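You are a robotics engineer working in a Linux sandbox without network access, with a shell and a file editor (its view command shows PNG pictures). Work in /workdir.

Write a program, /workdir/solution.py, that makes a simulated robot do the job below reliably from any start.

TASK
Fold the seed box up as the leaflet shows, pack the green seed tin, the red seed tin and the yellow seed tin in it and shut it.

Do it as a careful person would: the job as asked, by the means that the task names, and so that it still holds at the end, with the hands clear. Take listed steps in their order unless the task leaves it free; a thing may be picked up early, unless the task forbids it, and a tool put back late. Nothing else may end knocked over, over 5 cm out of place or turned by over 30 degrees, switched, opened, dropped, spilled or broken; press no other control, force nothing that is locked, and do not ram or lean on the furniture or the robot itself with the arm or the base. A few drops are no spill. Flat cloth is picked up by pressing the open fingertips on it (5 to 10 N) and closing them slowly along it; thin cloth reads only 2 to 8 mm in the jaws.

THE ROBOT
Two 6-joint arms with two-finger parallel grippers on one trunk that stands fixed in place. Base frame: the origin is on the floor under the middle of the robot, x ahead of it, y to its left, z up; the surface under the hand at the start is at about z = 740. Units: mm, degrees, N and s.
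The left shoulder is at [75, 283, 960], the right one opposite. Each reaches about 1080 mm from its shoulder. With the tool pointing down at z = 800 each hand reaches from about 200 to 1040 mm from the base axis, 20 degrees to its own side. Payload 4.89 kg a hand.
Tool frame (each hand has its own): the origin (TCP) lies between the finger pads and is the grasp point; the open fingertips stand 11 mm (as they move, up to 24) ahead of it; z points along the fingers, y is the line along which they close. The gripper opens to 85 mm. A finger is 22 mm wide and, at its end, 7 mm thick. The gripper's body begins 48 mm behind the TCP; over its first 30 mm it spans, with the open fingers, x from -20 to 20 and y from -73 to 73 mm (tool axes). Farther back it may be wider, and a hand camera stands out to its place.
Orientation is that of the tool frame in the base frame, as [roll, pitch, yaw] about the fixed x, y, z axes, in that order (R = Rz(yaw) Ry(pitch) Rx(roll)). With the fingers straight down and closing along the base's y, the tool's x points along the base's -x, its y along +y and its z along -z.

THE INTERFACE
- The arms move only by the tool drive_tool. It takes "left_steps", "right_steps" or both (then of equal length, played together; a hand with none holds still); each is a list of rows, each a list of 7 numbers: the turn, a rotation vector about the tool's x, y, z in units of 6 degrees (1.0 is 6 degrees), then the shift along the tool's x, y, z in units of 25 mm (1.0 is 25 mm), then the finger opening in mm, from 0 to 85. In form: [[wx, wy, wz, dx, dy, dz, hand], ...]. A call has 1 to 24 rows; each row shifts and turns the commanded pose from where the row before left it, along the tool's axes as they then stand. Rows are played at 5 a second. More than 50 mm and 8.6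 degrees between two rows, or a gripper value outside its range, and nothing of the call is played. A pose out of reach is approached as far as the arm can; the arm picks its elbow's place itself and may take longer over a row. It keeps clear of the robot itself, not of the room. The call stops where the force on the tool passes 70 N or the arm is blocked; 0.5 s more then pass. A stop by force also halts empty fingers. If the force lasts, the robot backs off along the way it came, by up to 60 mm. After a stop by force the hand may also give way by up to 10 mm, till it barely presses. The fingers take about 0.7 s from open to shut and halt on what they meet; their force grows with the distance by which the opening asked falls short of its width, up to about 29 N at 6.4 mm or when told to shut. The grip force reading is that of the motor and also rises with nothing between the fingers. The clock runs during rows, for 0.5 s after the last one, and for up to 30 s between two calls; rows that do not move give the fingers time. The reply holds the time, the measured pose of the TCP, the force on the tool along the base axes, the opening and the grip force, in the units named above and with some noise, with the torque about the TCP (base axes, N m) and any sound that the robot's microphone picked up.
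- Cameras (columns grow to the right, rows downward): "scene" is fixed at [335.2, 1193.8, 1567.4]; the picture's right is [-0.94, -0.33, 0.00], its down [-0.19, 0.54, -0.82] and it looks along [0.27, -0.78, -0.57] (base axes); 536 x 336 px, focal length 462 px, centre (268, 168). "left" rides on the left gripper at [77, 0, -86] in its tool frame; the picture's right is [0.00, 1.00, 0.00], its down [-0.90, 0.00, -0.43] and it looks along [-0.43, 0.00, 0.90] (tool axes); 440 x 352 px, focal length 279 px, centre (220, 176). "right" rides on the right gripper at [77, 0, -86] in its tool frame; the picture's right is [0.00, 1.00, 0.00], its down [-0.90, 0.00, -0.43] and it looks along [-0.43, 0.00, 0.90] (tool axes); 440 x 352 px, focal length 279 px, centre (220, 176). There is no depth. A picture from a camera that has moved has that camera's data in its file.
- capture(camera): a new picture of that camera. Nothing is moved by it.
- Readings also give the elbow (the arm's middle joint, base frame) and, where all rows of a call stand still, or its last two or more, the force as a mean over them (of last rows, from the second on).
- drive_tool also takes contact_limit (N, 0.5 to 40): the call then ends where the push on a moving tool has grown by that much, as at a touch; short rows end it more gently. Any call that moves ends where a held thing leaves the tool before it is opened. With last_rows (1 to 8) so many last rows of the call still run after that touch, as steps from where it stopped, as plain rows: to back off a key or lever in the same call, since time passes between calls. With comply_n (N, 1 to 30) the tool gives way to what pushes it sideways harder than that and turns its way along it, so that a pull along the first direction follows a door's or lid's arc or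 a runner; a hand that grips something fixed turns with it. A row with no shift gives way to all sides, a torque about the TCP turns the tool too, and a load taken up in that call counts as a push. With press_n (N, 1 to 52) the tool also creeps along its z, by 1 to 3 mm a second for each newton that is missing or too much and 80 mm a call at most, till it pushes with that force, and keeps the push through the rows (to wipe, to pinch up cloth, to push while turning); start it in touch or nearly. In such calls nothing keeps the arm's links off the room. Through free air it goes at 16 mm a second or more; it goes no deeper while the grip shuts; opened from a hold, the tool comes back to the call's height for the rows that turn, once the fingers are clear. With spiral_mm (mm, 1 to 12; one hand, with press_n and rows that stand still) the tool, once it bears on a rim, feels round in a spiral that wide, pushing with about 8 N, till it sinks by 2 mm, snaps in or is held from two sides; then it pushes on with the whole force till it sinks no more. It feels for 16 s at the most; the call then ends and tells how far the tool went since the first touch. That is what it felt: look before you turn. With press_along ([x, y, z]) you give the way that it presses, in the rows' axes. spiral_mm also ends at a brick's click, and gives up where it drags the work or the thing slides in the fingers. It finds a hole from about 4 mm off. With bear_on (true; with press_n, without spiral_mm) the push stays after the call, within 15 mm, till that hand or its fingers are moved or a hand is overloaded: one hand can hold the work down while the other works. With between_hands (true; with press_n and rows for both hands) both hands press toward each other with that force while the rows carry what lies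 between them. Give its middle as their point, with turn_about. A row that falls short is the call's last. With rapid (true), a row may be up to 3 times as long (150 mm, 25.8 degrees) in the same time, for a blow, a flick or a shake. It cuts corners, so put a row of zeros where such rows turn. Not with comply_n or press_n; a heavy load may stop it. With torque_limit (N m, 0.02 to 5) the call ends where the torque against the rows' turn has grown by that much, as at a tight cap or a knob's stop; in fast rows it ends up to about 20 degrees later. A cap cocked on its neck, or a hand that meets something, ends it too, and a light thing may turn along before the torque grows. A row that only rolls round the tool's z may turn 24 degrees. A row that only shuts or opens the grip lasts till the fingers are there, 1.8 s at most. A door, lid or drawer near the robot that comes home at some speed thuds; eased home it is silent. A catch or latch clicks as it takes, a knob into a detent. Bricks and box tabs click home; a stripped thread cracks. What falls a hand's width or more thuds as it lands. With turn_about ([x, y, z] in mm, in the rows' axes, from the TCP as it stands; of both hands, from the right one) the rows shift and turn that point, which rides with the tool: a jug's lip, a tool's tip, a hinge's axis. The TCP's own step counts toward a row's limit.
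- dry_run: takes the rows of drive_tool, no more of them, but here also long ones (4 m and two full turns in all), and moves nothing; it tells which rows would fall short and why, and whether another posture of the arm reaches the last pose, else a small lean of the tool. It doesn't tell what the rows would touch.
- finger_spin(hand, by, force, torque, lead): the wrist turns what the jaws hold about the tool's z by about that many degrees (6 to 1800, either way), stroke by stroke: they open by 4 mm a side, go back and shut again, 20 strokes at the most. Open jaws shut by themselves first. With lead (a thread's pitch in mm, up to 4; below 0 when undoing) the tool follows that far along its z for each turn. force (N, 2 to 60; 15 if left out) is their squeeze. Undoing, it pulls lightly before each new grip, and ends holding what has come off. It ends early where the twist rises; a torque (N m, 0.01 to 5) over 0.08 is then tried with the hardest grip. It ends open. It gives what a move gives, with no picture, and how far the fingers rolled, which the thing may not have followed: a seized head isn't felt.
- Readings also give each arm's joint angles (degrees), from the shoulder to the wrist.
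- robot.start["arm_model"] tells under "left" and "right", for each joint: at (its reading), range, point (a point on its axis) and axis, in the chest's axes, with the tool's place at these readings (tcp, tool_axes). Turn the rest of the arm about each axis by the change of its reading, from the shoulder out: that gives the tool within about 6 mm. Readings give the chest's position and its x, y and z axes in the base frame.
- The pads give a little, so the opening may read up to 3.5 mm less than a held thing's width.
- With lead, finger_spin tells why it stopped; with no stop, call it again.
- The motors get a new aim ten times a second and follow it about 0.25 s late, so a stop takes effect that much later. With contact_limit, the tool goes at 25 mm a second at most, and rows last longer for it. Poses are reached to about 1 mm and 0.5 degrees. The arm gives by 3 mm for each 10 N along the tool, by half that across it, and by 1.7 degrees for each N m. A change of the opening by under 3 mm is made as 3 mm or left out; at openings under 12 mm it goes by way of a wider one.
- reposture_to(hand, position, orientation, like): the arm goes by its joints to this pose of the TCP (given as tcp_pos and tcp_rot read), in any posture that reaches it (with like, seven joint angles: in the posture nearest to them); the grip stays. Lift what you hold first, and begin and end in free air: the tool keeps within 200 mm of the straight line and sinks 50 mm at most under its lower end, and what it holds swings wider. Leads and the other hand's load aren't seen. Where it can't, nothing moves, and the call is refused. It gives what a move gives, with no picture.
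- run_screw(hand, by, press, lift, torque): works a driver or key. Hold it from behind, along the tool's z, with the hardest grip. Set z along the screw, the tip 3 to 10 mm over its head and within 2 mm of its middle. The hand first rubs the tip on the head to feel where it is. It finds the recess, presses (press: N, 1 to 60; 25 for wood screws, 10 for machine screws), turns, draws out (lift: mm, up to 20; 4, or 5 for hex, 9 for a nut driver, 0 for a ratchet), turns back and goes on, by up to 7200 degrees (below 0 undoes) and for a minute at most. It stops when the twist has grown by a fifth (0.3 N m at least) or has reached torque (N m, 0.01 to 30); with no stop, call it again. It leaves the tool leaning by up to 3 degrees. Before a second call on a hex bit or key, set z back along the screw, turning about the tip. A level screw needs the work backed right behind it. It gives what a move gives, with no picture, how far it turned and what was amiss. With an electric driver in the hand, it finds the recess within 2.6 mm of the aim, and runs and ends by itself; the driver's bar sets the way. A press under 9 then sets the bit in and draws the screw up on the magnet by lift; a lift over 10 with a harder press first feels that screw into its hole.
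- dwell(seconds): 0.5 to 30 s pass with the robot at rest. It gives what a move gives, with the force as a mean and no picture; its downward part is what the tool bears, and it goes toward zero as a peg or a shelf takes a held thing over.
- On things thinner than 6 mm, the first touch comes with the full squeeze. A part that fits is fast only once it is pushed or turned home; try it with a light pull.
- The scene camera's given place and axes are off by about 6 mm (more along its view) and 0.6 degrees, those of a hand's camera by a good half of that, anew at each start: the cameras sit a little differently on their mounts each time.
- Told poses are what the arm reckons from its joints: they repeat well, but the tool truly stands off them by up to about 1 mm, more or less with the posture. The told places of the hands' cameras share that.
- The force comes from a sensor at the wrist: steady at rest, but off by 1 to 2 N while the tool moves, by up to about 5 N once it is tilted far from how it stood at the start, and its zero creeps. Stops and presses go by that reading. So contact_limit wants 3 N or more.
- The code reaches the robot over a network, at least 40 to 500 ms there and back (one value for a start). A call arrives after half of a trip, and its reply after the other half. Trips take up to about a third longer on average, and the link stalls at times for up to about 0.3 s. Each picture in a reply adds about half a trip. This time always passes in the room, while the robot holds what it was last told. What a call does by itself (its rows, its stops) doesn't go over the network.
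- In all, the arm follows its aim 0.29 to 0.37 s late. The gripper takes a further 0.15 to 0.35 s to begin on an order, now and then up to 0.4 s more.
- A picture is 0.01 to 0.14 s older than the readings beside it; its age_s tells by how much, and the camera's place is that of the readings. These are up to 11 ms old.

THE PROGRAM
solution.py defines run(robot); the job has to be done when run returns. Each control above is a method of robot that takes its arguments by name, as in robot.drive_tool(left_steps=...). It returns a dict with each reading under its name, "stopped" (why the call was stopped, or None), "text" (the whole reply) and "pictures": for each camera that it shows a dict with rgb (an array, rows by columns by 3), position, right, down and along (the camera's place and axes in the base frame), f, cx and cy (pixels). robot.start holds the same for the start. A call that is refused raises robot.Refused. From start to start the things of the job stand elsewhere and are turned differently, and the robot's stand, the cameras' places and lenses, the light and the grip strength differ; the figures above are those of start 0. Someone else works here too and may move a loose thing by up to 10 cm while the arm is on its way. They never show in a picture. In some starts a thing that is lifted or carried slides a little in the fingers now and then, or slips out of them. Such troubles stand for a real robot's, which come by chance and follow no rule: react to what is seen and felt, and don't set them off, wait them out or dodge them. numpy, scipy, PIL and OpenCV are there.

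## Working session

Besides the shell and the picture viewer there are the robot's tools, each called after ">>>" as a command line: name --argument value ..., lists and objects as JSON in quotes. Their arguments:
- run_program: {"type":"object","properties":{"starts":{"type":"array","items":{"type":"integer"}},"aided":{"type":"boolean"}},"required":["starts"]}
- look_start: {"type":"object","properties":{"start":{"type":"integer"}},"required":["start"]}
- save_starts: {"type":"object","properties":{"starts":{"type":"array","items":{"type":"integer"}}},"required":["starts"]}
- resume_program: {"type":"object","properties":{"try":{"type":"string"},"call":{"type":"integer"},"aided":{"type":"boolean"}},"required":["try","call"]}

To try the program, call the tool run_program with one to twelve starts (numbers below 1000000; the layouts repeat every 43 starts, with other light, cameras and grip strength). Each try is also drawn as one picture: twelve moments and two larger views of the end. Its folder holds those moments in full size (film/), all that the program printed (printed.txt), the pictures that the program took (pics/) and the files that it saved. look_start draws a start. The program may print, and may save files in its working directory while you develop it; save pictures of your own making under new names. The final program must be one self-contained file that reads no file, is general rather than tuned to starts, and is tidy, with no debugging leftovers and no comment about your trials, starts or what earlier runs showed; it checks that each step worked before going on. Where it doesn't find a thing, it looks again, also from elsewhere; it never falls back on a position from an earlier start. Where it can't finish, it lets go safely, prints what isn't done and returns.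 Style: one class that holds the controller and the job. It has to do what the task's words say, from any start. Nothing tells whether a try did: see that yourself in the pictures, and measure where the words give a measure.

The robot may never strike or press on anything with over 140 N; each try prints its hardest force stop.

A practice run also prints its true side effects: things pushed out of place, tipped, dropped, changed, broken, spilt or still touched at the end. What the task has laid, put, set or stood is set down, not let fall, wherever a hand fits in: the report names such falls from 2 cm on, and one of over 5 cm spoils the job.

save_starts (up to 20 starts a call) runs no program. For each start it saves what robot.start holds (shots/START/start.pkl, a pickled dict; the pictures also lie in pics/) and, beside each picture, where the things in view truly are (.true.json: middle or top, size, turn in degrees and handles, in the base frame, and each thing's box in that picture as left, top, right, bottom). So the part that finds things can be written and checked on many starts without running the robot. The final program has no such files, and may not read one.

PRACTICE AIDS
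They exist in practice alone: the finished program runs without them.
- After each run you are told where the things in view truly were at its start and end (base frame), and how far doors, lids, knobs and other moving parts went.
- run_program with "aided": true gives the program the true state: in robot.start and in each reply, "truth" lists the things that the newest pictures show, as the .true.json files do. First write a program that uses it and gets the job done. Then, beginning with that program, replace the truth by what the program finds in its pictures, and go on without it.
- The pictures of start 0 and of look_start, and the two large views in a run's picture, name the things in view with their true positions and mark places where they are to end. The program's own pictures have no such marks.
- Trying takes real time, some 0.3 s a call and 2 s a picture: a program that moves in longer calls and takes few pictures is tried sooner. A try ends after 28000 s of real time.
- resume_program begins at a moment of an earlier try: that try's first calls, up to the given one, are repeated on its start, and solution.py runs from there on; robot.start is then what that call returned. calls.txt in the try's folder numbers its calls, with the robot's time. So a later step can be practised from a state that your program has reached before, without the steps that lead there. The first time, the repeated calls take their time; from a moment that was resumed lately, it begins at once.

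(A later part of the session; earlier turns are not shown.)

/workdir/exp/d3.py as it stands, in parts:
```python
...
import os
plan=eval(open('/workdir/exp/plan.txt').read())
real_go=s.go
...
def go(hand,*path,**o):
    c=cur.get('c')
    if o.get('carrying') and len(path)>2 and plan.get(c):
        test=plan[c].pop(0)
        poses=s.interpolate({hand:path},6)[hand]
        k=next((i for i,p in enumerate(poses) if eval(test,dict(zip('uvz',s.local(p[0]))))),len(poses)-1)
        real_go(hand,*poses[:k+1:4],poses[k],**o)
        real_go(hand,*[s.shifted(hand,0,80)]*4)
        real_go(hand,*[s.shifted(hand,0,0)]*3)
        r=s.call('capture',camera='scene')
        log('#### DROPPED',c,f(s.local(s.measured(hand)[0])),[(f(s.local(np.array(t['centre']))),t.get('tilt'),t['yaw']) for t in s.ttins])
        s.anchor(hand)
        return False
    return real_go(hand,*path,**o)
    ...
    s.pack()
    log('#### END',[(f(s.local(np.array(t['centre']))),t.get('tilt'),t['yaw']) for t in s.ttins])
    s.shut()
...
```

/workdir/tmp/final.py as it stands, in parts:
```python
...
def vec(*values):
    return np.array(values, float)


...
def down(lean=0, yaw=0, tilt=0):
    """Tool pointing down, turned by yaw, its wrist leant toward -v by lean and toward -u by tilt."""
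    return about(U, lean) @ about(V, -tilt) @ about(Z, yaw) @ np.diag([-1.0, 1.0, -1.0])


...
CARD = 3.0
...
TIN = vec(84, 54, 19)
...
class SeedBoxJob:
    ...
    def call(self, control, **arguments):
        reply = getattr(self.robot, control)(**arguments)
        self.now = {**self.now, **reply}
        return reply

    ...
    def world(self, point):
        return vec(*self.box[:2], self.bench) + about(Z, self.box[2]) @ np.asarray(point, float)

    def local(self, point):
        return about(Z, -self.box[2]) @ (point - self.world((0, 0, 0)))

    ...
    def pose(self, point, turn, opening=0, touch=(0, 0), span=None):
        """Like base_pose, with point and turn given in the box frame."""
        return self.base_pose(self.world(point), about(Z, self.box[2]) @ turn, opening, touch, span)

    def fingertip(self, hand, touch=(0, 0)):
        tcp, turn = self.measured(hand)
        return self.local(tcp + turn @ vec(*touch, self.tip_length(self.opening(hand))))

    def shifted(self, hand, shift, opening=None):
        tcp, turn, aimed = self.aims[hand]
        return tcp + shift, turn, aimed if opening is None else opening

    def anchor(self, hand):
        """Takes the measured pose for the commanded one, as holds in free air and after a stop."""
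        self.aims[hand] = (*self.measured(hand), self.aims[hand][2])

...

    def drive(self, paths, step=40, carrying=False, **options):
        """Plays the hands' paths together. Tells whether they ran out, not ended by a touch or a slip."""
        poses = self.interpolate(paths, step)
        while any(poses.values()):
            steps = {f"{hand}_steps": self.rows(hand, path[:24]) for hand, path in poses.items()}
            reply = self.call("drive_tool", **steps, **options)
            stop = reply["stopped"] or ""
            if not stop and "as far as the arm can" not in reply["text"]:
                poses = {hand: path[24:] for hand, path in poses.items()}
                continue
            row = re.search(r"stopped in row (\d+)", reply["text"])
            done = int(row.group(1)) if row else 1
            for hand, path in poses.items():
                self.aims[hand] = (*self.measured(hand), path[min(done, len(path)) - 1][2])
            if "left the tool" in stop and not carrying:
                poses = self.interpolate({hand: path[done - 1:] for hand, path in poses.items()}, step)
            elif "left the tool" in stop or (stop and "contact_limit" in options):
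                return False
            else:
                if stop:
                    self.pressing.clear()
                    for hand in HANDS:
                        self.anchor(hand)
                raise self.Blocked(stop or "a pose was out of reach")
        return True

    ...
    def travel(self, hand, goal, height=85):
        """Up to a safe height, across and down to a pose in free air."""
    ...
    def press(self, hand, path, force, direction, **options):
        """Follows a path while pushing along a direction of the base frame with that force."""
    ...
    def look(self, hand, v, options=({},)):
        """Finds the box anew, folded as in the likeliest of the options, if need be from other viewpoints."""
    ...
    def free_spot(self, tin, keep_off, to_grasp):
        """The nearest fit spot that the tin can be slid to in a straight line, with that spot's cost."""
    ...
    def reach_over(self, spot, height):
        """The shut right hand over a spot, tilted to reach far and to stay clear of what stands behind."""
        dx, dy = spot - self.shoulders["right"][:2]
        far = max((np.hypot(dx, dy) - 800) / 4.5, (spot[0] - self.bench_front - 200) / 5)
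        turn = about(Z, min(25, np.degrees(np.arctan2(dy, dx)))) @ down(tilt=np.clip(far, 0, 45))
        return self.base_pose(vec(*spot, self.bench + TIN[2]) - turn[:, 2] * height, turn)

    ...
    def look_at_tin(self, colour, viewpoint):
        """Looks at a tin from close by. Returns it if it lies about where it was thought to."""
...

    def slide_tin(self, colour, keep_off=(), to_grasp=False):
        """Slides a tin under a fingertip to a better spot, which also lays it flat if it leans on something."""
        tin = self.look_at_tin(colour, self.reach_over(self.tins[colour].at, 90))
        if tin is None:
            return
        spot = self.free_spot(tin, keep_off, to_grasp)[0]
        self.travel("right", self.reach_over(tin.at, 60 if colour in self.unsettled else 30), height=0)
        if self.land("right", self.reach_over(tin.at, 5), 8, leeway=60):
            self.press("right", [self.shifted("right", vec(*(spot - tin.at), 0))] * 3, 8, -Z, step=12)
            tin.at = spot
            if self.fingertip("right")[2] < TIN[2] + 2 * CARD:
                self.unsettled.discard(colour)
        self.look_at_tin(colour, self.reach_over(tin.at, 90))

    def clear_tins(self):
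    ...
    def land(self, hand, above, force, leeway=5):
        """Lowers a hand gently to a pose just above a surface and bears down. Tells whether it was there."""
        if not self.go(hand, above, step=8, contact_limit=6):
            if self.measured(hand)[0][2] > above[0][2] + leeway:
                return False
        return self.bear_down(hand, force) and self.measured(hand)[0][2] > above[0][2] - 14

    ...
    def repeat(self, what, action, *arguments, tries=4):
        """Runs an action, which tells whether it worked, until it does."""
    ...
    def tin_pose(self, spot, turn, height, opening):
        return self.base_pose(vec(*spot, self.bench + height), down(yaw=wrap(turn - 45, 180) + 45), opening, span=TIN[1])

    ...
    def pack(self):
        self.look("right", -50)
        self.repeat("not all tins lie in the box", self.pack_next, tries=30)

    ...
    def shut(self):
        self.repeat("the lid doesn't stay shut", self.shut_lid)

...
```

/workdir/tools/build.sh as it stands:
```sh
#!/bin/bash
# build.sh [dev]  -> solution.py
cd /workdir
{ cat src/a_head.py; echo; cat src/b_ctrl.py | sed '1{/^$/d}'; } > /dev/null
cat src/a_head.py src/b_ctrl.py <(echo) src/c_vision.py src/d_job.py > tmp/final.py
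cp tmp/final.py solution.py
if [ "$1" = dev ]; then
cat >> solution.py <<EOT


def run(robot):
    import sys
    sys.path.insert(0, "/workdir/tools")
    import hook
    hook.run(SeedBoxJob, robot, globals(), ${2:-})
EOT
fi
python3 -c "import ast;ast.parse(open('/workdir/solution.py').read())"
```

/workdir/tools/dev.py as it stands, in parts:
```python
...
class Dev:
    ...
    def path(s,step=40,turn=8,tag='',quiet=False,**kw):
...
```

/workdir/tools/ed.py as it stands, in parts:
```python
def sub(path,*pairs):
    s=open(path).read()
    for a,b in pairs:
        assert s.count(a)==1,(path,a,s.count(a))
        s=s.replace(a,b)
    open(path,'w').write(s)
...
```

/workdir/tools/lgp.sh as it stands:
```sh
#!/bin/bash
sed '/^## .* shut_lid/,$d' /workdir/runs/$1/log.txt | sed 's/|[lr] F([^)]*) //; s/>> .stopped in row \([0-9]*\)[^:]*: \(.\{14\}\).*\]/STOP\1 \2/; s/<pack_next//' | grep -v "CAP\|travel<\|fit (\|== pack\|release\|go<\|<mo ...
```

```bash
cd /workdir && cat tools/hook.py; ls runs/046_start62 | head -80; tail -30 runs/046_start62/calls.txt | cut -c1-150
```

```text
"""dev logging around the job class"""
import glob, inspect, os, pickle, time, traceback, copy
import numpy as np
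from boxm import true_frame
np.set_printoptions(precision=1, suppress=True, linewidth=200)
SKIP = {'call', 'drive', 'go', '<genexpr>', 'wrapper', 'run', 'repeat', '<module>', 'snap', '<listcomp>', '<lambda>'}
AB = lambda n: ''.join(w[0] for w in n.split()).upper()
def f(a): return '(' + ','.join(f'{x:.0f}' if abs(x) > 99 else f'{x:.1f}' for x in a) + ')'
def run(Job, robot, G, stop=None, script=None):
    LOG = open('log.txt', 'w', buffering=1); t0 = time.time()
    def log(*a): print(*a, file=LOG)
    class Dev(Job):
        truth = {}; ttins = []; n = 0; last_ang = {}; done = []
        def take(s, r):
            t = r.get('truth')
            if t:
                t = t['things'] if isinstance(t, dict) else t
                s.truth = {x['name'].replace('seed box ', ''): x for x in t}
                s.ttins = [x for x in t if x['name'] == 'seed tin']
        def where(s):
            st = [x for x in inspect.stack(0) if x.filename.endswith('solution.py') and x.function not in SKIP]
            return '<'.join(x.function for x in st[:2])
        def tb(s):
            try: return np.array(true_frame(s.truth))
            except Exception: return None
        def angs(s):
            cur = {AB(n): x['now'] for n, x in s.truth.items() if 'now' in x}
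            ch = {k: v for k, v in cur.items() if abs(v - s.last_ang.get(k, 0)) > 1.5}
            s.last_ang = {**s.last_ang, **ch}
            out = ' '.join(f'{k}={v:.0f}' for k, v in sorted(ch.items()))
            tb = s.tb()
            if tb is not None and (getattr(s, 'last_tb', None) is None or np.abs((tb - s.last_tb) * (1, 1, 3)).max() > 1):
                s.last_tb = tb; out += f' BOX({tb[0]:.1f},{tb[1]:.1f},{tb[2]:.1f})'
            b = s.truth.get('seed box')
            if b and b.get('tilt', 0) > 1: out += f" tilt{b['tilt']}"
            return out
        def call(s, control, **a):
            r = Job.call(s, control, **a); s.n += 1; s.take(r)
            out = f"{s.n} {s.now['clock']:.0f} {s.where()}"
            if control == 'capture': out += ' CAP ' + a['camera']
            else:
                opt = ''.join(f' {k[:5]}={a[k]}' for k in ('press_n', 'contact_limit') if k in a)
                out += opt
                for h in ('left', 'right'):
                    F = np.array(s.now[h + '_contact_force'])
                    if h + '_steps' in a:
                        e = s.measured(h)[0] - s.aims[h][0]
                        tip = s.fingertip(h) if s.box is not None else s.measured(h)[0]
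                        out += f" |{h[0]}{len(a[h + '_steps'])} {f(tip)} w{s.opening(h):.1f}"
                        if np.abs(e).max() > 1.5: out += f' e{f(e)}'
                        if np.abs(F).max() > 3: out += f' F{f(F)}'
                    elif np.abs(F).max() > 5: out += f' |{h[0]} F{f(F)}'
                extra = [l[:110] for l in r['text'].split('\n') if l and not l.startswith(('clock', 'left_', 'right_', 'chest', 'stops so', 'left joints', 'right joints'))]
                if extra or r['stopped']: out += f" >> {r['stopped']!r:.40} {extra}"
            log(out, s.angs())
            return r
        def snap(s, hand):
            v = Job.snap(s, hand); v.n = s.n
            pickle.dump(dict(state=s.state(), truth=s.truth, ttins=s.ttins, hand=hand, where=s.where()), open(f'v{s.n:03d}.pkl', 'wb'))
            return v
        def fit_box(s, views, box, hinges=None, mounts=(), **k):
            fit = Job.fit_box(s, views, box, hinges, mounts, **k); tb = s.tb()
            if 'reaches' in k and not mounts: return fit
            same = np.abs(fit.box - getattr(s, 'last_fit', 0)).max() < 1 and s.n == getattr(s, 'last_n', 0); s.last_fit, s.last_n = fit.box, s.n
            if not same: log(f"      fit {f(fit.box)} m{fit.matched} s{fit.share:.2f}" + (f' err{f(fit.box - tb)}' if tb is not None else '')
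                + ''.join(f' {AB(h)}={fit.folds[h]:.0f}' for h in hinges or ()) + ''.join(f' {h}{np.round(fit.mounts[h], 2).tolist()}' for h in mounts))
            return fit
        def likeliest(s, view, options):
            o = Job.likeliest(s, view, options)
            if len(options) > 1 and options.index(o): log('      likeliest', options.index(o), list(o.values()))
            return o
        def find_tin(s, view, colour, *a, **k):
            t = Job.find_tin(s, view, colour, *a, **k)
            if t and (t.whole or 'look_at_tin' in s.where() or 'pack_next' in s.where()) and (s.n < 4 or 'tin' in s.where() or 'pack' in s.where()) and not s.where().startswith('note_tins<look_at'):
                near = min(s.ttins, key=lambda x: np.linalg.norm(np.array(x['centre'][:2]) - t.at), default=None)
                log(f"      tin {colour} {f(t.at)} {t.turn:.0f} {f(t.size)} {'whole' if t.whole else 'part'}" + (f" err{f(t.at - near['centre'][:2])} {(t.turn - near['yaw'] + 90) % 180 - 90:.0f}" if near else ''))
            return t
        def state(s):
            return copy.deepcopy({k: v for k, v in s.__dict__.items() if k not in ('robot',) and not callable(v)} | {'now': {k: v for k, v in s.now.items() if k != 'pictures'}})
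        def repeat(s, what, action, *a, **k):
            def wrapper(*a):
                s.mark(action.__name__ + ''.join('_' + str(x) for x in a))
                try: ok = action(*a)
                except Job.Blocked as e: print(f"{s.n} blocked {action.__name__}{a} {str(e)[:60]}"); raise
                log(f'   == {action.__name__}{a} -> {ok}')
                if not ok and action.__name__ != 'pack_next': print(f"{s.n} retry {action.__name__}{a}")
                return ok
            return Job.repeat(s, what, wrapper, *a, **k)
        def mark(s, name):
            pickle.dump(dict(s.state(), mark=name), open(f's{s.n:03d}_{name}.pkl', 'wb'))
            log(f'## {s.n} {name} real {time.time() - t0:.0f}s')
    job = Dev(robot); job.take(robot.start)
    resumed = None
    if robot.start['clock'] > 0:
        best = []
        for p in glob.glob('/workdir/runs/*/s[0-9]*.pkl'):
            st = pickle.load(open(p, 'rb'))
            if abs(st['now']['clock'] - robot.start['clock']) < 1.5 and all(np.allclose(st['now'][h + '_tcp_pos'], robot.start[h + '_tcp_pos'], atol=1.5) for h in ('left', 'right')):
                best.append((p.split('/')[-2], -os.path.getmtime(p), p, st))
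        _, _, p, st = sorted(best, key=lambda x: (-int(x[0][:3]), -x[1]))[0]
        resumed = st.pop('mark'); job.__dict__.update(st); job.take(robot.start); print('resumed', p)
    names = [s for s in G.get('DEV_STEPS', ('survey', 'set_out', 'fold_sides', 'fold_ears', 'fold_front', 'fold_lid_flaps', 'fold_back_wall', 'pack', 'shut'))]
    if script:
        exec(open(script).read(), dict(G, job=job, log=log, f=f))
        return
    for name in names:
        def step(name=name, real=getattr(job, name)):
            if name in job.done: return
            job.mark(name)
            try: real()
            except Job.Failed: raise
            except Exception: print(traceback.format_exc()[-400:]); raise
            job.done = job.done + [name]
            print(f"{name} ok: call {job.n}, {job.now['clock']:.0f}s, real {time.time() - t0:.0f}s")
            if name == stop: raise SystemExit
        setattr(job, name, step)
    try: job.run()
    except SystemExit: pass
    except Exception: print(traceback.format_exc()[-1200:])
    if job.truth: print(' '.join(f"{AB(n)}={x['now']:.0f}" for n, x in sorted(job.truth.items()) if 'now' in x))
calls.txt
film
film.png
log.txt
pics
printed.txt
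s235_pack_next.pkl
s248_pack_next.pkl
s250_pack_next.pkl
s259_pack_next.pkl
s268_pack_next.pkl
s277_pack_next.pkl
s286_pack_next.pkl
s295_pack_next.pkl
s297_pack_next.pkl
s306_pack_next.pkl
s315_pack_next.pkl
s324_pack_next.pkl
s333_pack_next.pkl
s342_pack_next.pkl
s351_pack_next.pkl
s360_pack_next.pkl
s369_pack_next.pkl
s377_pack_next.pkl
s386_pack_next.pkl
s397_pack_next.pkl
s410_pack_next.pkl
s419_pack_next.pkl
s430_pack_next.pkl
s443_pack_next.pkl
s452_pack_next.pkl
s463_shut_lid.pkl
solution.py
v235.pkl
v237.pkl
v248.pkl
v250.pkl
v252.pkl
v259.pkl
v261.pkl
v268.pkl
v270.pkl
v277.pkl
v279.pkl
v286.pkl
v288.pkl
v295.pkl
v297.pkl
v299.pkl
v306.pkl
v308.pkl
v315.pkl
v317.pkl
v324.pkl
v326.pkl
v333.pkl
v335.pkl
v342.pkl
v344.pkl
v351.pkl
v353.pkl
v360.pkl
v362.pkl
v369.pkl
v371.pkl
v377.pkl
v379.pkl
v386.pkl
v388.pkl
v397.pkl
v399.pkl
v410.pkl
v412.pkl
v419.pkl
v421.pkl
v430.pkl
v432.pkl
v443.pkl
v445.pkl
v452.pkl
460 823.9 s drive_tool
461 824.9 s drive_tool
462 828.2 s drive_tool
463 828.2 s capture
464 830.9 s drive_tool
465 832.3 s drive_tool
466 834.1 s drive_tool
467 835.7 s drive_tool
468 838.6 s drive_tool
469 843.1 s drive_tool
470 844.9 s drive_tool
471 846.6 s drive_tool
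472 848.1 s drive_tool
473 849.5 s drive_tool
474 850.9 s drive_tool
475 853.7 s drive_tool
476 856.3 s drive_tool
477 858.2 s drive_tool
478 859.9 s drive_tool
479 862.3 s drive_tool
480 863.3 s drive_tool
481 864.2 s drive_tool
482 865.6 s drive_tool
483 867.1 s drive_tool
484 869.5 s drive_tool
485 871.5 s drive_tool
486 875.6 s drive_tool
487 877.3 s drive_tool
488 879.0 s drive_tool
489 879.0 s capture
```

```bash
cd /workdir && cat tools/ed.py && python3 - <<'E'
import sys; sys.path.insert(0,'tools')
from ed import *
sub(D, ('''        spot = self.free_spot(tin, keep_off, to_grasp)[0]
        self.travel("right", self.reach_over(tin.at, 60 if colour in self.unsettled else 30), height=0)
        if self.land("right", self.reach_over(tin.at, 5), 8, leeway=60):
            self.press("right", [self.shifted("right", vec(*(spot - tin.at), 0))] * 3, 8, -Z, step=12)
            tin.at = spot
            if self.fingertip("right")[2] < TIN[2] + 2 * CARD:
                self.unsettled.discard(colour)
        self.look_at_tin(colour, self.reach_over(tin.at, 90))
''', '''        found_at, spot = tin.at, self.free_spot(tin, keep_off, to_grasp)[0]
        self.travel("right", self.reach_over(tin.at, 60 if colour in self.unsettled else 30), height=0)
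        landed = self.land("right", self.reach_over(tin.at, 5), 8, leeway=60)
        flat = landed and self.fingertip("right")[2] < TIN[2] + 2 * CARD
        if landed:
            self.press("right", [self.shifted("right", vec(*(spot - tin.at), 0))] * 3, 8, -Z, step=12)
            tin.at = spot
        if flat:
            self.unsettled.discard(colour)
        elif self.locked:
            self.sweep_walls(found_at)
        self.look_at_tin(colour, self.reach_over(tin.at, 90))
'''),
('''    def slide_tin(self, colour, keep_off=(), to_grasp=False):
        """Slides a tin under a fingertip to a better spot, which also lays it flat if it leans on something."""
''', '''    def sweep_walls(self, spot):
        """Sweeps the fingertips over the walls next to a spot, which pushes off a tin that leans on one there."""
        spot = self.local(vec(*spot, self.bench + 57))
        for outward, distance, turn in ((U, 96.5, down(tilt=25)), (-U, 96.5, down(tilt=25)), (-V, 88, down(yaw=90))):
            beyond = spot @ outward - distance
            if abs(beyond) < 60 and abs(spot @ np.cross(outward, Z)) < 110:
                wall, way = spot - beyond * outward, np.sign(beyond) * outward
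                self.travel("right", self.pose(wall - 50 * way, turn, 30, (11, 0)), height=100)
                self.go("right", self.pose(wall + 25 * way, turn, 30, (11, 0)), step=8, contact_limit=8)
        self.look("right", -50)

    def slide_tin(self, colour, keep_off=(), to_grasp=False):
        """Slides a tin under a fingertip to a better spot, and lays it flat if it leans on something."""
'''))
E
cat > exp/d4.py <<'E'
s=job
plan=eval(open('/workdir/exp/plan.txt').read())
plan=plan[next(k for k in plan if __import__('os').getcwd().endswith(str(k)) or k==0)]
real_go=s.go
real_carry=s.carry_tin
cur={}
def carry(colour):
    cur['c']=colour; real_carry(colour); cur.clear()
def go(hand,*path,**o):
    c=cur.get('c')
    if o.get('carrying') and len(path)>2 and plan.get(c):
        u,v,yaw=plan[c].pop(0)
        real_go(hand,*path[:3],s.tin_pose(s.world((u,v,0))[:2],s.box[2]+yaw,70,0),**o)
        real_go(hand,*[s.shifted(hand,0,80)]*4)
        real_go(hand,*[s.shifted(hand,0,0)]*3)
        r=s.call('capture',camera='scene')
        log('#### DROPPED',c,(u,v,yaw),[(f(s.local(np.array(t['centre']))),t.get('tilt'),t['yaw']) for t in s.ttins])
        s.anchor(hand)
        return False
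    return real_go(hand,*path,**o)
s.go=go; s.carry_tin=carry
try:
    s.look("right", -50)
    s.repeat("not all tins lie in the box", s.pack_next, tries=60)
    log('#### END',[(f(s.local(np.array(t['centre']))),t.get('tilt'),t['yaw']) for t in s.ttins])
    s.shut()
    print('done')
except s.Failed as e: print('failed',e)
E
echo '{0:{"green":[(14,-77,55),(0,-102,80),(80,-30,20)],"red":[(70,-75,120),(-75,-40,10)],"yellow":[(10,-40,90),(0,-60,70)]}}' > exp/plan.txt
tools/build.sh dev 'script="/workdir/exp/d4.py"'
```

```text
def sub(path,*pairs):
    s=open(path).read()
    for a,b in pairs:
        assert s.count(a)==1,(path,a,s.count(a))
        s=s.replace(a,b)
    open(path,'w').write(s)
def between(path,a,b,new):
    s=open(path).read(); i=s.index(a); k=s.index(b,i); open(path,'w').write(s[:i]+new+s[k:])
A,B,C,D=('/workdir/src/'+x+'.py' for x in('a_head','b_ctrl','c_vision','d_job'))
```

>>> resume_program --try "045_start62" --call 232 --aided true

```text
start 62: the program ran to its end; ended at 896 s after 246 calls; force stops 0; side effects: none; picture: runs/047_start62/film.png
truly, at the start (base frame, mm): seed box middle [713.0, 176.0, 741.0], turned -4.0 degrees; seed tin middle [684.0, -119.0, 749.0], turned 108.0 degrees; seed box inside top [713.0, 177.0, 743.0], turned -4.0 degrees; seed tin middle [836.0, -110.0, 749.0], turned -120.0 degrees; seed tin middle [789.0, -223.0, 749.0], turned 34.0 degrees; seed box left back ear middle [599.0, 300.0, 741.0], turned to 0.0 degrees (shut 90.0, open 0.0); seed box left side middle [591.0, 183.0, 741.0], turned to 0.0 degrees (shut 90.0, open 0.0); seed box back wall middle [721.0, 293.0, 741.0], turned to -0.0 degrees (shut 90.0, open 0.0); seed box left lid wing middle [616.0, 415.0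, 741.0], turned to 0.0 degrees (shut 90.0, open 0.0); seed box lid middle [728.0, 404.0, 741.0], turned to 0.0 degrees (shut 90.0, open 0.0); seed box left front ear middle [584.0, 66.0, 741.0], turned to -0.0 degrees (shut 90.0, open 0.0); seed box right back ear middle [842.0, 284.0, 741.0], turned to 0.0 degrees (shut 90.0, open 0.0); seed box front wall middle [706.0, 59.0, 741.0], turned to -0.0 degrees (shut 90.0, open 0.0); seed box inner wall middle [702.0, 1.0, 741.0], turned to -0.0 degrees (shut 90.0, open 0.0); seed box right side middle [835.0, 168.0, 741.0], turned to 0.0 degrees (shut 90.0, open 0.0); seed box wall top middle [704.0, 30.0, 741.0], turned to -0.0 degrees (shut 90.0, open 0.0)
truly, at the end (base frame, mm): seed box middle [653.0, 176.0, 741.0], turned -1.0 degrees; seed box wall top middle [651.0, 87.0, 793.0], turned to 87.7 degrees (shut 90.0, open 0.0); seed box lid flap middle [651.0, 96.0, 770.0], turned to 86.9 degrees (shut 90.0, open 0.0); seed box lid middle [653.0, 183.0, 792.0], turned to 92.8 degrees (shut 90.0, open 0.0); seed box inner wall middle [651.0, 91.0, 768.0], turned to 91.5 degrees (shut 90.0, open 0.0); seed box front wall middle [651.0, 84.0, 767.0], turned to 89.4 degrees (shut 90.0, open 0.0); seed box left lid wing middle [561.0, 182.0, 772.0], turned to 89.8 degrees (shut 90.0, open 0.0); seed box left side middle [556.0, 178.0, 767.0], turned to 89.9 degrees (shut 90.0, open 0.0); seed box right lid wing middle [744.0, 178.0, 772.0], turned to 91.5 degrees (shut 90.0, open 0.0); seed box right side middle [749.0, 174.0, 767.0], turned to 90.3 degrees (shut 90.0, open 0.0); seed box left back ear middle [587.0, 266.0, 767.0], turned to 89.5 degrees (shut 90.0, open 0.0); seed box back wall middle [655.0,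 269.0, 767.0], turned to 87.5 degrees (shut 90.0, open 0.0); seed box right back ear middle [722.0, 263.0, 767.0], turned to 89.5 degrees (shut 90.0, open 0.0)
truly, parts that move: seed box left back ear turns from 90 (shut) to 0 (open) degrees: 0 at the start, 0 to 98.1 on the way, 89.5 at the end; seed box left side turns from 90 (shut) to 0 (open) degrees: 0 at the start, 0 to 90.2 on the way, 89.9 at the end; seed box back wall turns from 90 (shut) to 0 (open) degrees: -0 at the start, -0 to 90.7 on the way, 87.5 at the end; seed box left lid wing turns from 90 (shut) to 0 (open) degrees: 0 at the start, 0 to 89.9 on the way, 89.8 at the end; seed box lid turns from 90 (shut) to 0 (open) degrees: 0 at the start, -1.4 to 92.8 on the way, 92.8 at the end; seed box left front ear turns from 90 (shut) to 0 (open) degrees: -0 at the start, -0 to 89.6 on the way, 89.6 at the end; seed box right back ear turns from 90 (shut) to 0 (open) degrees: 0 at the start, 0 to 98 on the way, 89.5 at the end; seed box front wall turns from 90 (shut) to 0 (open) degrees: -0 at the start, -0 to 89.5 on the way, 89.4 at the end
resumed /workdir/runs/045_start62/s232_pack.pkl
done
```

```bash
cd /workdir; tools/lgp.sh 047_start62 | grep -v "take_tin\|^## \|carry_tin" | cut -c1-170
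```

```text
      tin green (684,-116) -72 (83.0,56.6) whole err(-0.4,2.9) 0
      tin green (684,-119) -72 (85.1,55.8) whole err(0.5,-0.4) 0
#### DROPPED green (14, -77, 55) [('(-0.2,-60.2,38.0)', 37, 43.0), ('(189,-296,9.0)', 0, -120.0), ('(145,-410,9.0)', 0, 34.0)]
      tin green (661,142) 50 (81.5,66.6) part err(6.9,11.2) 7
      tin green (664,139) 57 (75.7,73.1) part err(10.5,7.6) 14
255 529 land<slide_tin conta=6 |r7 (9.2,-39.7,50.5) w0.0 e(-1.7,-0.7,26.5) STOP5 the forc ['sto 
256 531 press<bear_down press=8 |r6 (9.0,-39.5,50.3) w0.0 e(0.1,0.4,1.8) F(1.1,0.7,6.9) 
257 533 press<slide_tin press=8 |r5 (9.0,-5.1,36.0) w0.0 e(-0.5,0.1,-10.7) 
260 541 sweep_walls<slide_tin conta=8 |r10 (10.2,-51.2,57.1) w29.9 
      tin green (654,142) 41 (87.5,58.1) whole err(1.9,-0.8) 1
      tin green (654,142) 41 (87.3,57.3) whole err(2.4,-0.6) 1
      tin green (654,143) 40 (87.5,57.6) whole err(2.0,-0.3) 0
268 552 land<slide_tin conta=6 |r7 (0.5,-34.5,24.2) w0.0 
269 554 press<bear_down press=8 |r6 (0.8,-34.9,21.5) w0.0 F(0.5,0.1,7.6) 
270 556 press<slide_tin press=8 |r5 (-0.0,-6.3,21.5) w0.0 e(1.1,-1.2,3.9) F(0.4,-2.7,7.0) 
      tin green (654,172) 41 (87.4,57.3) whole err(1.6,-0.1) 1
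      tin green (653,172) 40 (86.1,57.3) whole err(1.2,0.1) 0
#### DROPPED green (0, -102, 80) [('(0.5,-141,9.0)', 0, 89.0)]
      tin green (652,35.4) 89 (85.1,56.9) whole err(-0.1,-0.6) 0
      tin green (652,36.5) 89 (87.1,56.9) whole err(0.1,0.5) 0
290 586 land<slide_tin conta=6 |r7 (0.9,-141,23.6) w0.0 
291 588 press<bear_down press=8 |r6 (0.4,-142,17.6) w0.0 e(0.1,-0.3,-4.4) F(2.7,1.5,8.5) 
292 589 press<slide_tin press=8 |r5 (-0.4,-166,17.5) w0.0 e(1.3,0.8,4.4) F(1.2,2.5,7.1) 
      tin green (651,11.5) 89 (86.7,56.9) whole err(1.1,-0.5) 0
      tin green (651,12.3) 89 (85.9,55.9) whole err(0.8,0.3) 0
#### DROPPED green (80, -30, 20) [('(52.1,-35.3,12.0)', 0, -1.0)]
      tin green (707,142) -1 (85.1,58.9) whole err(1.5,-0.1) 0
      tin green (707,143) -0 (87.4,56.7) whole err(2.3,1.0) 1
312 620 land<slide_tin conta=6 |r7 (53.9,-35.0,23.9) w0.0 
313 622 press<bear_down press=8 |r6 (54.2,-35.0,23.2) w0.0 F(-0.2,0.2,7.8) 
314 624 press<slide_tin press=8 |r6 (20.6,-21.6,23.1) w0.0 e(1.8,-0.9,3.8) F(3.0,-1.1,8.0) 
      tin green (675,157) -1 (88.5,56.9) whole err(2.5,0.7) -0
      tin green (674,156) -1 (87.8,57.0) whole err(1.8,-0.4) -0
      tin green (654,228) -1 (88.0,57.8) whole err(1.8,1.7) 0
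      tin red (836,-110) 60 (86.3,56.2) whole err(-0.0,0.0) 0
#### DROPPED red (70, -75, 120) [('(-2.3,47.6,12.0)', 0, -1.0), ('(53.8,-37.6,12.0)', 0, -91.0), ('(141,-399,9.0)', 0, 34.0)]
      tin green (654,228) -1 (86.7,58.1) whole err(1.6,1.7) 0
      tin red (710,140) 89 (87.0,59.8) whole err(3.4,0.3) 0
      tin green (654,228) -1 (86.7,58.1) whole err(1.6,1.7) 0
      tin red (710,141) 89 (86.9,59.2) whole err(2.7,1.3) 0
345 674 land<slide_tin conta=6 |r7 (56.2,-36.6,23.9) w0.0 
346 676 press<bear_down press=8 |r6 (56.1,-36.9,23.0) w0.0 F(0.1,0.6,8.0) 
347 678 press<slide_tin press=8 |r5 (34.1,-36.4,23.4) w0.0 e(3.2,0.2,4.4) F(2.9,-0.8,8.7) 
      tin red (687,141) 89 (87.7,57.5) whole err(1.8,0.4) 0
      tin red (685,145) 89 (82.9,56.9) whole err(0.0,3.9) -0
#### DROPPED red (-75, -40, 10) [('(-2.3,48.6,12.0)', 0, -1.0), ('(-51.1,-39.1,12.0)', 0, 179.0)]
      tin green (654,227) -1 (86.6,57.6) whole err(1.6,0.4) -0
      tin red (605,139) -1 (82.9,57.8) whole err(2.8,-1.4) -0
      tin green (654,227) -1 (86.6,57.6) whole err(1.6,0.4) -0
      tin red (606,139) -1 (83.1,57.1) whole err(4.0,-0.7) 0
367 708 land<slide_tin conta=6 |r7 (-46.2,-39.2,23.8) w0.0 
368 710 press<bear_down press=8 |r6 (-47.2,-40.0,20.6) w0.0 F(2.2,1.0,7.3) 
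369 712 press<slide_tin press=8 |r5 (-24.8,-29.2,20.7) w0.0 e(-0.2,0.3,4.0) F(-1.9,-2.0,6.5) 
      tin red (626,150) -1 (86.2,57.1) whole err(1.9,-0.0) 0
      tin red (626,149) -1 (86.8,57.2) whole err(2.3,-0.7) 0
      tin red (626,150) -1 (86.6,57.3) whole err(2.1,0.1) 0
381 729 land<slide_tin conta=6 |r7 (-26.4,-28.4,23.5) w0.0 
382 731 press<bear_down press=8 |r6 (-27.0,-28.4,20.7) w0.0 F(0.9,0.1,7.4) 
383 732 press<slide_tin press=8 |r3 (-25.6,-28.6,20.7) w0.0 e(-1.1,0.8,3.7) F(-2.1,1.1,8.0) 
      tin red (627,149) -1 (86.6,57.3) whole err(1.5,0.5) 0
      tin red (628,149) -1 (86.2,57.2) whole err(1.9,-0.5) 0
      tin green (653,227) -1 (87.8,58.1) whole err(1.2,1.3) -0
      tin red (692,150) 89 (89.5,57.0) whole err(2.3,0.6) 0
      tin green (653,227) -1 (87.8,58.1) whole err(1.2,1.3) -0
      tin yellow (789,-223) 34 (85.2,54.8) whole err(0.0,-0.2) -0
#### DROPPED yellow (10, -40, 90) [('(-2.0,47.8,12.0)', 0, -1.0), ('(-25.8,-36.6,12.0)', 0, 80.0)]
      tin green (653,228) -1 (87.7,58.0) whole err(1.5,1.5) -0
      tin red (693,150) 89 (89.7,58.4) whole err(3.0,0.6) 0
      tin yellow (629,143) 80 (86.1,57.6) whole err(1.9,0.6) 0
      tin red (693,150) 89 (89.7,58.4) whole err(3.0,0.6) 0
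      tin green (653,228) -1 (87.7,58.0) whole err(1.5,1.5) -0
      tin yellow (629,143) 81 (86.3,57.2) whole err(2.2,0.7) 1
414 787 land<slide_tin conta=6 |r7 (-24.0,-36.0,24.0) w0.0 
415 789 press<bear_down press=8 |r6 (-24.1,-35.9,20.6) w0.0 F(1.6,0.2,7.8) 
416 790 press<slide_tin press=8 |r4 (-47.3,-33.0,20.6) w0.0 e(1.2,0.7,4.0) F(1.2,-0.9,9.8) 
      tin yellow (606,146) 81 (86.7,56.6) whole err(2.4,0.8) 1
      tin yellow (605,147) 80 (87.1,56.0) whole err(1.0,1.8) 0
#### DROPPED yellow (0, -60, 70) [('(-4.3,47.7,12.0)', 0, -2.0), ('(34.9,-28.7,12.0)', 0, -92.0), ('(-45.1,-31.9,12.0)', 0, 48.0)]
      tin green (652,227) -2 (87.8,57.9) whole err(1.6,0.7) 0
      tin red (690,149) 89 (89.4,56.8) whole err(2.0,-0.3) 1
      tin yellow (610,147) 49 (86.4,56.6) whole err(1.6,-0.1) 1
      tin red (690,149) 89 (89.4,56.8) whole err(2.0,-0.3) 1
      tin green (652,227) -2 (87.8,57.9) whole err(1.6,0.7) 0
      tin yellow (610,147) 49 (87.0,56.9) whole err(2.2,-0.0) 1
436 820 land<slide_tin conta=6 |r7 (-40.5,-31.6,24.1) w0.0 
437 822 press<bear_down press=8 |r6 (-41.1,-32.2,20.7) w0.0 F(0.5,2.1,7.6) 
438 823 press<slide_tin press=8 |r3 (-42.9,-33.4,20.4) w0.0 e(1.3,0.6,3.8) F(1.8,0.1,9.3) 
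      tin yellow (608,146) 48 (86.9,56.9) whole err(2.1,1.2) 0
      tin yellow (608,146) 48 (86.1,56.6) whole err(1.6,1.5) 0
      tin green (652,227) -2 (87.9,57.7) whole err(2.1,1.0) 0
      tin red (690,149) 88 (89.6,57.2) whole err(2.1,-0.3) 0
      tin yellow (613,150) 88 (86.4,55.8) whole err(1.3,-0.1) 0
      tin red (690,149) 88 (89.6,57.2) whole err(2.1,-0.3) 0
      tin green (652,227) -2 (87.9,57.7) whole err(2.1,1.0) 0
#### END [('(-2.5,48.2,12.0)', 0, -2.0), ('(37.2,-27.9,12.0)', 0, -92.0), ('(-38.8,-28.6,12.0)', 0, 88.0)]
```

```bash
cd /workdir && echo '{0:{"green":[(90,-10,5),(-90,-10,175),(103,-20,20),(-103,-20,160)],"red":[(85,-78,135),(-85,-78,45)],"yellow":[(88,-25,0)]}}' > exp/plan.txt
```

```text
(no output)
```

>>> resume_program --try "045_start62" --call 232 --aided true

```text
start 62: the program ran to its end; ended at 970 s after 350 calls; force stops 0; side effects: none; picture: runs/048_start62/film.png
truly, at the start (base frame, mm): seed box middle [713.0, 176.0, 741.0], turned -4.0 degrees; seed tin middle [684.0, -119.0, 749.0], turned 108.0 degrees; seed box inside top [713.0, 177.0, 743.0], turned -4.0 degrees; seed tin middle [836.0, -110.0, 749.0], turned -120.0 degrees; seed tin middle [789.0, -223.0, 749.0], turned 34.0 degrees; seed box left back ear middle [599.0, 300.0, 741.0], turned to 0.0 degrees (shut 90.0, open 0.0); seed box left side middle [591.0, 183.0, 741.0], turned to 0.0 degrees (shut 90.0, open 0.0); seed box back wall middle [721.0, 293.0, 741.0], turned to -0.0 degrees (shut 90.0, open 0.0); seed box left lid wing middle [616.0, 415.0, 741.0], turned to 0.0 degrees (shut 90.0, open 0.0); seed box lid middle [728.0, 404.0, 741.0], turned to 0.0 degrees (shut 90.0, open 0.0); seed box left front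 ear middle [584.0, 66.0, 741.0], turned to -0.0 degrees (shut 90.0, open 0.0); seed box right back ear middle [842.0, 284.0, 741.0], turned to 0.0 degrees (shut 90.0, open 0.0); seed box front wall middle [706.0, 59.0, 741.0], turned to -0.0 degrees (shut 90.0, open 0.0); seed box inner wall middle [702.0, 1.0, 741.0], turned to -0.0 degrees (shut 90.0, open 0.0); seed box right side middle [835.0, 168.0, 741.0], turned to 0.0 degrees (shut 90.0, open 0.0); seed box wall top middle [704.0, 30.0, 741.0], turned to -0.0 degrees (shut 90.0, open 0.0)
truly, at the end (base frame, mm): seed box middle [660.0, 195.0, 741.0], turned 13.0 degrees; seed tin middle [647.0, 240.0, 752.0], turned 14.0 degrees; seed box inside top [660.0, 197.0, 743.0], turned 13.0 degrees; seed tin middle [793.0, 163.0, 781.0], turned 156.0 degrees; seed tin middle [789.0, -223.0, 749.0], turned 34.0 degrees; seed box wall top middle [681.0, 109.0, 793.0], turned to 90.0 degrees (shut 90.0, open 0.0); seed box inner wall middle [680.0, 113.0, 767.0], turned to 89.2 degrees (shut 90.0, open 0.0); seed box front wall middle [682.0, 106.0, 767.0], turned to 89.4 degrees (shut 90.0, open 0.0); seed box left side middle [567.0, 173.0, 767.0], turned to 90.2 degrees (shut 90.0, open 0.0); seed box left back ear middle [575.0, 262.0, 767.0], turned to 97.4 degrees (shut 90.0, open 0.0); seed box right side middle [754.0, 218.0, 767.0], turned to 90.1 degrees (shut 90.0, open 0.0); seed box right back ear middle [707.0, 293.0, 767.0], turned to 97.4 degrees (shut 90.0, open 0.0); seed box back wall middle [634.0, 306.0, 754.0], turned to 29.7 degrees (shut 90.0, open 0.0); seed box left lid wing middle [523.0, 375.0, 826.0], turned to 89.9 degrees (shut 90.0, open 0.0); seed box lid flap middle [592.0, 481.0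, 868.0], turned to 49.3 degrees (shut 90.0, open 0.0); seed box lid middle [611.0, 402.0, 807.0], turned to -2.0 degrees (shut 90.0, open 0.0)
truly, parts that move: seed box left back ear turns from 90 (shut) to 0 (open) degrees: 0 at the start, 0 to 98.1 on the way, 97.4 at the end; seed box left side turns from 90 (shut) to 0 (open) degrees: 0 at the start, 0 to 90.2 on the way, 90.2 at the end; seed box back wall turns from 90 (shut) to 0 (open) degrees: -0 at the start, -0 to 35.2 on the way, 29.7 at the end; seed box left lid wing turns from 90 (shut) to 0 (open) degrees: 0 at the start, 0 to 89.9 on the way, 89.9 at the end; seed box lid turns from 90 (shut) to 0 (open) degrees: 0 at the start, -2.2 to 0 on the way, -2 at the end; seed box left front ear turns from 90 (shut) to 0 (open) degrees: -0 at the start, -0 to -0 on the way, -0 at the end; seed box right back ear turns from 90 (shut) to 0 (open) degrees: 0 at the start, 0 to 98 on the way, 97.4 at the end; seed box front wall turns from 90 (shut) to 0 (open) degrees: -0 at the start, -0 to 89.5 on the way, 89.4 at the end
resumed /workdir/runs/045_start62/s232_pack.pkl
294 blocked pack_next() a pose was out of reach
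307 blocked pack_next() a pose was out of reach
318 blocked pack_next() a pose was out of reach
330 blocked pack_next() a pose was out of reach
341 blocked pack_next() a pose was out of reach
352 blocked pack_next() a pose was out of reach
failed not all tins lie in the box
```

```bash
cd /workdir; tools/lgp.sh 048_start62 | grep -v "take_tin\|^## \|carry_tin" | cut -c1-190 | head -130
```

```text
      tin green (684,-116) -72 (83.9,56.9) whole err(-0.2,2.5) -0
      tin green (685,-119) -72 (85.4,55.8) whole err(0.6,-0.4) 0
#### DROPPED green (90, -10, 5) [('(75.2,-10.2,41.0)', 51, -1.0), ('(188,-296,9.0)', 0, -120.0), ('(145,-410,9.0)', 0, 34.0)]
#### DROPPED green (-90, -10, 175) [('(23.6,-201,12.0)', 0, 100.0), ('(188,-296,9.0)', 0, -120.0), ('(145,-410,9.0)', 0, 34.0)]
      tin green (677,-13.0) -80 (87.4,58.3) whole err(2.9,-2.0) 2
256 547 land<drag_box conta=6 |l7 (-0.2,40.1,8.0) w0.0 
257 548 press<bear_down press=12 |l6 (-1.2,41.0,1.5) w0.0 e(-1.1,0.5,-4.5) F(1.3,-0.4,11.5) 
259 551 press<drag_box press=12 |l6 (-0.2,88.9,1.6) w0.0 e(1.2,-2.4,6.1) F(0.9,-5.5,11.6) BW=30 BOX(691.0,70.5,13.2)
261 553 press<drag_box press=12 |l6 (-1.9,103,1.4) w0.0 e(0.7,-2.3,5.9) F(0.1,-5.1,12.2) L=-2 BOX(682.6,106.8,13.6)
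263 555 press<drag_box press=12 |l6 (-3.2,116,1.5) w0.0 e(0.2,-2.9,6.6) F(1.1,-4.7,11.6)  BOX(674.9,141.7,14.0)
      tin green (655,93.3) -77 (87.0,56.6) whole err(2.1,-1.7) 0
270 567 land<drag_box conta=6 |l7 (0.0,39.9,8.7) w0.0 
271 569 press<bear_down press=12 |l6 (-0.5,40.3,1.4) w0.0 e(-0.3,0.0,-4.6) F(0.2,-0.7,13.5) 
273 572 press<drag_box press=12 |l6 (-1.2,88.3,1.6) w0.0 e(1.9,-2.6,6.9) F(1.5,-4.8,10.7)  BOX(665.8,177.1,13.6)
275 573 press<drag_box press=12 |l4 (-3.0,78.7,1.5) w0.0 e(1.7,-2.3,5.6) F(0.9,-4.9,12.4)  BOX(660.4,195.2,13.4)
      tin green (643,148) -77 (86.7,55.5) whole err(2.2,-0.5) 0
      tin green (642,149) -76 (86.1,56.8) whole err(0.7,0.9) 1
283 586 land<slide_tin conta=6 |r7 (-28.5,-39.3,23.5) w0.0 
284 587 press<bear_down press=8 |r6 (-28.5,-39.2,21.4) w0.0 F(0.9,0.2,7.1) 
285 589 press<slide_tin press=8 |r5 (-24.0,-11.6,21.0) w0.0 e(0.5,-0.1,3.2) F(0.8,-2.9,6.4) 
      tin green (640,177) -76 (88.1,57.3) whole err(2.3,-0.1) 1
      tin green (638,178) -76 (87.2,57.2) whole err(0.1,1.1) 1
295 604 set_down<let_go conta=6 |r7 (-22.8,-4.7,16.7) w54.1 e(0.2,0.1,13.7) >> None ['right hand out of reach, approached as far as the arm can: row 5 (row 5: the arm would meet the other ar
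296 605 let_go |l3 (-41.1,110,225) w85.2 
297 606 let_go |l2 (-41.1,110,225) w85.2 e(-0.0,-0.3,-69.8) >> None ['left hand out of reach, approached as far as the arm can: row 1 (row 1: the arm would meet the other arm; shor'] 
298 607 let_go |l3 (-41.1,110,225) w85.2 
299 608 let_go |l2 (-41.1,110,225) w85.2 e(0.0,0.0,-70.0) >> None ['left hand out of reach, approached as far as the arm can: row 1 (row 1: the arm would meet the other arm; shor'] 
300 610 let_go |r3 (-22.8,-4.7,19.3) w64.8 
301 611 let_go |r2 (-23.0,-4.6,88.6) w64.8 
      tin green (639,184) -76 (87.1,57.2) whole err(-0.1,2.0) -0
308 620 set_down<let_go conta=6 |r7 (-22.5,-3.8,32.1) w54.1 e(-0.1,0.0,29.1) >> None ['right hand out of reach, approached as far as the arm can: row 2 (row 2: the arm would meet the other a
309 622 let_go |l3 (-41.1,110,225) w85.2 
310 622 let_go |l2 (-41.1,110,225) w85.2 e(-0.0,0.1,-70.0) >> None ['left hand out of reach, approached as far as the arm can: row 1 (row 1: the arm would meet the other arm; shor'] 
311 624 let_go |l3 (-41.1,110,225) w85.2 
312 624 let_go |l2 (-41.1,110,225) w85.2 e(0.0,0.0,-70.0) >> None ['left hand out of reach, approached as far as the arm can: row 1 (row 1: the arm would meet the other arm; shor'] 
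313 626 let_go |r3 (-22.5,-3.8,34.7) w64.8 
314 627 let_go |r2 (-22.1,-3.6,104) w64.8 
      tin green (639,185) -76 (86.8,57.2) whole err(-0.2,1.6) -0
319 633 let_go |l3 (-41.1,110,225) w85.2 
320 633 let_go |l2 (-41.1,110,225) w85.2 e(-0.0,0.1,-70.0) >> None ['left hand out of reach, approached as far as the arm can: row 1 (row 1: the arm would meet the other arm; shor'] 
321 635 let_go |l3 (-41.1,110,225) w85.2 
322 636 let_go |l2 (-41.1,110,225) w85.2 e(0.0,0.0,-70.0) >> None ['left hand out of reach, approached as far as the arm can: row 1 (row 1: the arm would meet the other arm; shor'] 
323 637 let_go |r3 (-23.1,-4.4,67.0) w76.3 
324 638 let_go |r2 (-23.0,-4.7,135) w76.3 e(0.1,-0.8,-2.0) F(1.2,-2.2,-5.6) 
      tin green (639,185) -76 (86.0,57.2) whole err(-0.0,1.6) -0
331 649 set_down<let_go conta=6 |r7 (-21.7,-4.2,7.6) w53.6 e(0.4,0.2,4.6) STOP7 the forc ['sto 
332 651 let_go |l3 (-41.2,110,224) w85.2 
333 652 let_go |l2 (-41.2,110,294) w85.2 
334 653 let_go |r3 (-21.7,-4.1,10.0) w63.6 
335 654 let_go |r2 (-22.7,-4.3,79.1) w63.6 
      tin green (640,185) -76 (86.7,57.1) whole err(-0.3,1.8) -0
342 666 set_down<let_go conta=6 |r7 (-20.3,0.7,8.5) w54.1 e(0.1,-0.2,5.5) STOP7 the forc ['sto 
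343 667 let_go |l3 (-41.2,110,294) w85.2 
344 668 let_go |l2 (-41.7,111,364) w85.2 
345 670 let_go |r3 (-20.3,0.7,11.1) w64.8 
346 671 let_go |r2 (-20.3,0.4,80.4) w64.8 
      tin green (640,190) -76 (87.3,57.1) whole err(-0.2,1.8) 0
353 683 set_down<let_go conta=6 |r10 (-6.4,33.2,8.3) w54.1 e(-0.1,-0.3,5.3) STOP10 the for ['stop 
354 684 let_go |l3 (-41.1,110,364) w85.2 
355 686 let_go |l2 (-41.4,110,435) w85.2 
356 687 let_go |r3 (-6.4,33.2,10.6) w63.9 
357 688 let_go |r2 (-6.3,33.3,80.8) w63.9 
      tin green (646,225) -76 (87.5,57.3) whole err(-0.3,1.5) -0
      tin green (648,242) 14 (87.9,58.1) whole err(1.1,1.7) -0
      tin red (836,-111) 60 (85.6,55.9) whole err(0.0,-0.7) -0
#### DROPPED red (85, -78, 135) [('(-1.1,48.2,12.0)', 0, 14.0), ('(102,-61.0,63.0)', 0, 148.0), ('(28.7,-435,9.0)', 0, 34.0)]
      tin green (648,242) 14 (87.7,57.6) whole err(1.3,1.6) 0
      tin red (819,172) -75 (85.2,13.1) part err(26.3,8.6) -51
      tin red (820,171) -76 (84.8,12.6) part err(26.9,8.0) -52
      tin red (819,172) -75 (84.6,12.9) part err(26.2,8.9) -51
      tin red (820,171) -76 (86.4,12.5) part err(26.7,8.4) -52
      tin red (820,171) -75 (84.7,13.3) part err(26.6,7.8) -51
      tin red (820,171) -75 (85.2,12.8) part err(26.5,7.7) -51
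      tin red (820,171) -75 (86.4,12.4) part err(26.6,7.8) -51
      tin red (820,172) -76 (84.8,12.8) part err(26.5,9.1) -52
      tin red (820,170) -76 (84.8,13.3) part err(26.6,7.5) -52
      tin red (820,171) -76 (85.2,13.1) part err(26.6,8.2) -52
      tin red (819,171) -75 (84.8,12.3) part err(26.4,8.5) -51
      tin red (819,172) -76 (84.3,13.0) part err(25.9,9.2) -52
      tin red (820,171) -75 (85.3,13.3) part err(26.6,7.9) -51
      tin red (820,172) -75 (85.0,12.5) part err(26.8,8.6) -51
      tin red (820,171) -75 (84.8,12.8) part err(26.7,7.7) -51
      tin red (820,172) -76 (84.7,12.7) part err(26.7,8.6) -52
      tin red (819,171) -76 (84.5,12.2) part err(26.3,8.3) -52
      tin red (819,171) -76 (86.0,12.2) part err(26.5,8.1) -52
      tin red (819,172) -76 (83.5,12.7) part err(26.3,8.7) -52
      tin red (819,172) -76 (86.4,12.9) part err(26.2,8.8) -52
      tin red (820,172) -75 (84.8,12.9) part err(26.8,8.5) -51
      tin red (819,171) -75 (86.3,13.7) part err(26.1,8.4) -51
      tin red (819,171) -76 (85.0,12.9) part err(26.5,8.0) -52
      tin red (820,172) -76 (85.0,13.4) part err(26.5,8.9) -52
      tin red (820,171) -76 (85.0,13.4) part err(26.7,8.1) -52
      tin red (819,172) -75 (86.0,13.5) part err(26.1,8.7) -51
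      tin red (820,171) -76 (86.5,12.6) part err(26.6,8.5) -52
      tin red (820,171) -75 (84.7,12.9) part err(26.7,7.7) -51
      tin red (820,172) -76 (84.5,12.3) part err(26.7,8.8) -52
      tin red (820,171) -76 (83.6,13.5) part err(26.6,7.8) -52
      tin red (820,172) -76 (83.1,12.6) part err(26.6,8.9) -52
      tin red (820,171) -75 (86.1,13.0) part err(26.6,8.5) -51
      tin red (819,171) -74 (86.6,12.7) part err(26.4,8.4) -50
      tin red (819,172) -76 (85.0,13.4) part err(26.4,9.0) -52
      tin red (819,171) -77 (84.6,12.0) part err(26.2,8.4) -53
      tin red (819,171) -75 (86.2,13.0) part err(26.3,8.5) -51
      tin red (820,171) -76 (85.2,12.7) part err(26.9,8.4) -52
      tin red (819,171) -76 (84.6,13.1) part err(26.3,8.4) -52
      tin red (819,172) -76 (85.0,13.6) part err(26.4,8.6) -52
      tin red (820,171) -76 (84.8,12.7) part err(27.0,7.9) -52
      tin red (819,172) -76 (86.0,12.6) part err(26.2,8.8) -52
      tin red (820,171) -76 (86.8,13.3) part err(26.5,8.3) -52
      tin red (819,171) -76 (86.1,12.6) part err(26.3,8.3) -52
      tin red (819,172) -76 (84.9,13.5) part err(26.1,8.5) -52
      tin red (820,171) -76 (86.4,12.7) part err(26.7,8.4) -52
      tin red (819,171) -76 (84.8,13.0) part err(26.3,7.7) -52
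      tin red (820,171) -76 (84.7,12.6) part err(27.1,7.9) -52
      tin red (820,171) -76 (84.6,13.2) part err(26.5,8.4) -52
      tin red (820,171) -76 (85.2,13.3) part err(26.5,7.9) -52
      tin red (819,171) -76 (84.9,13.0) part err(26.2,8.0) -52
```

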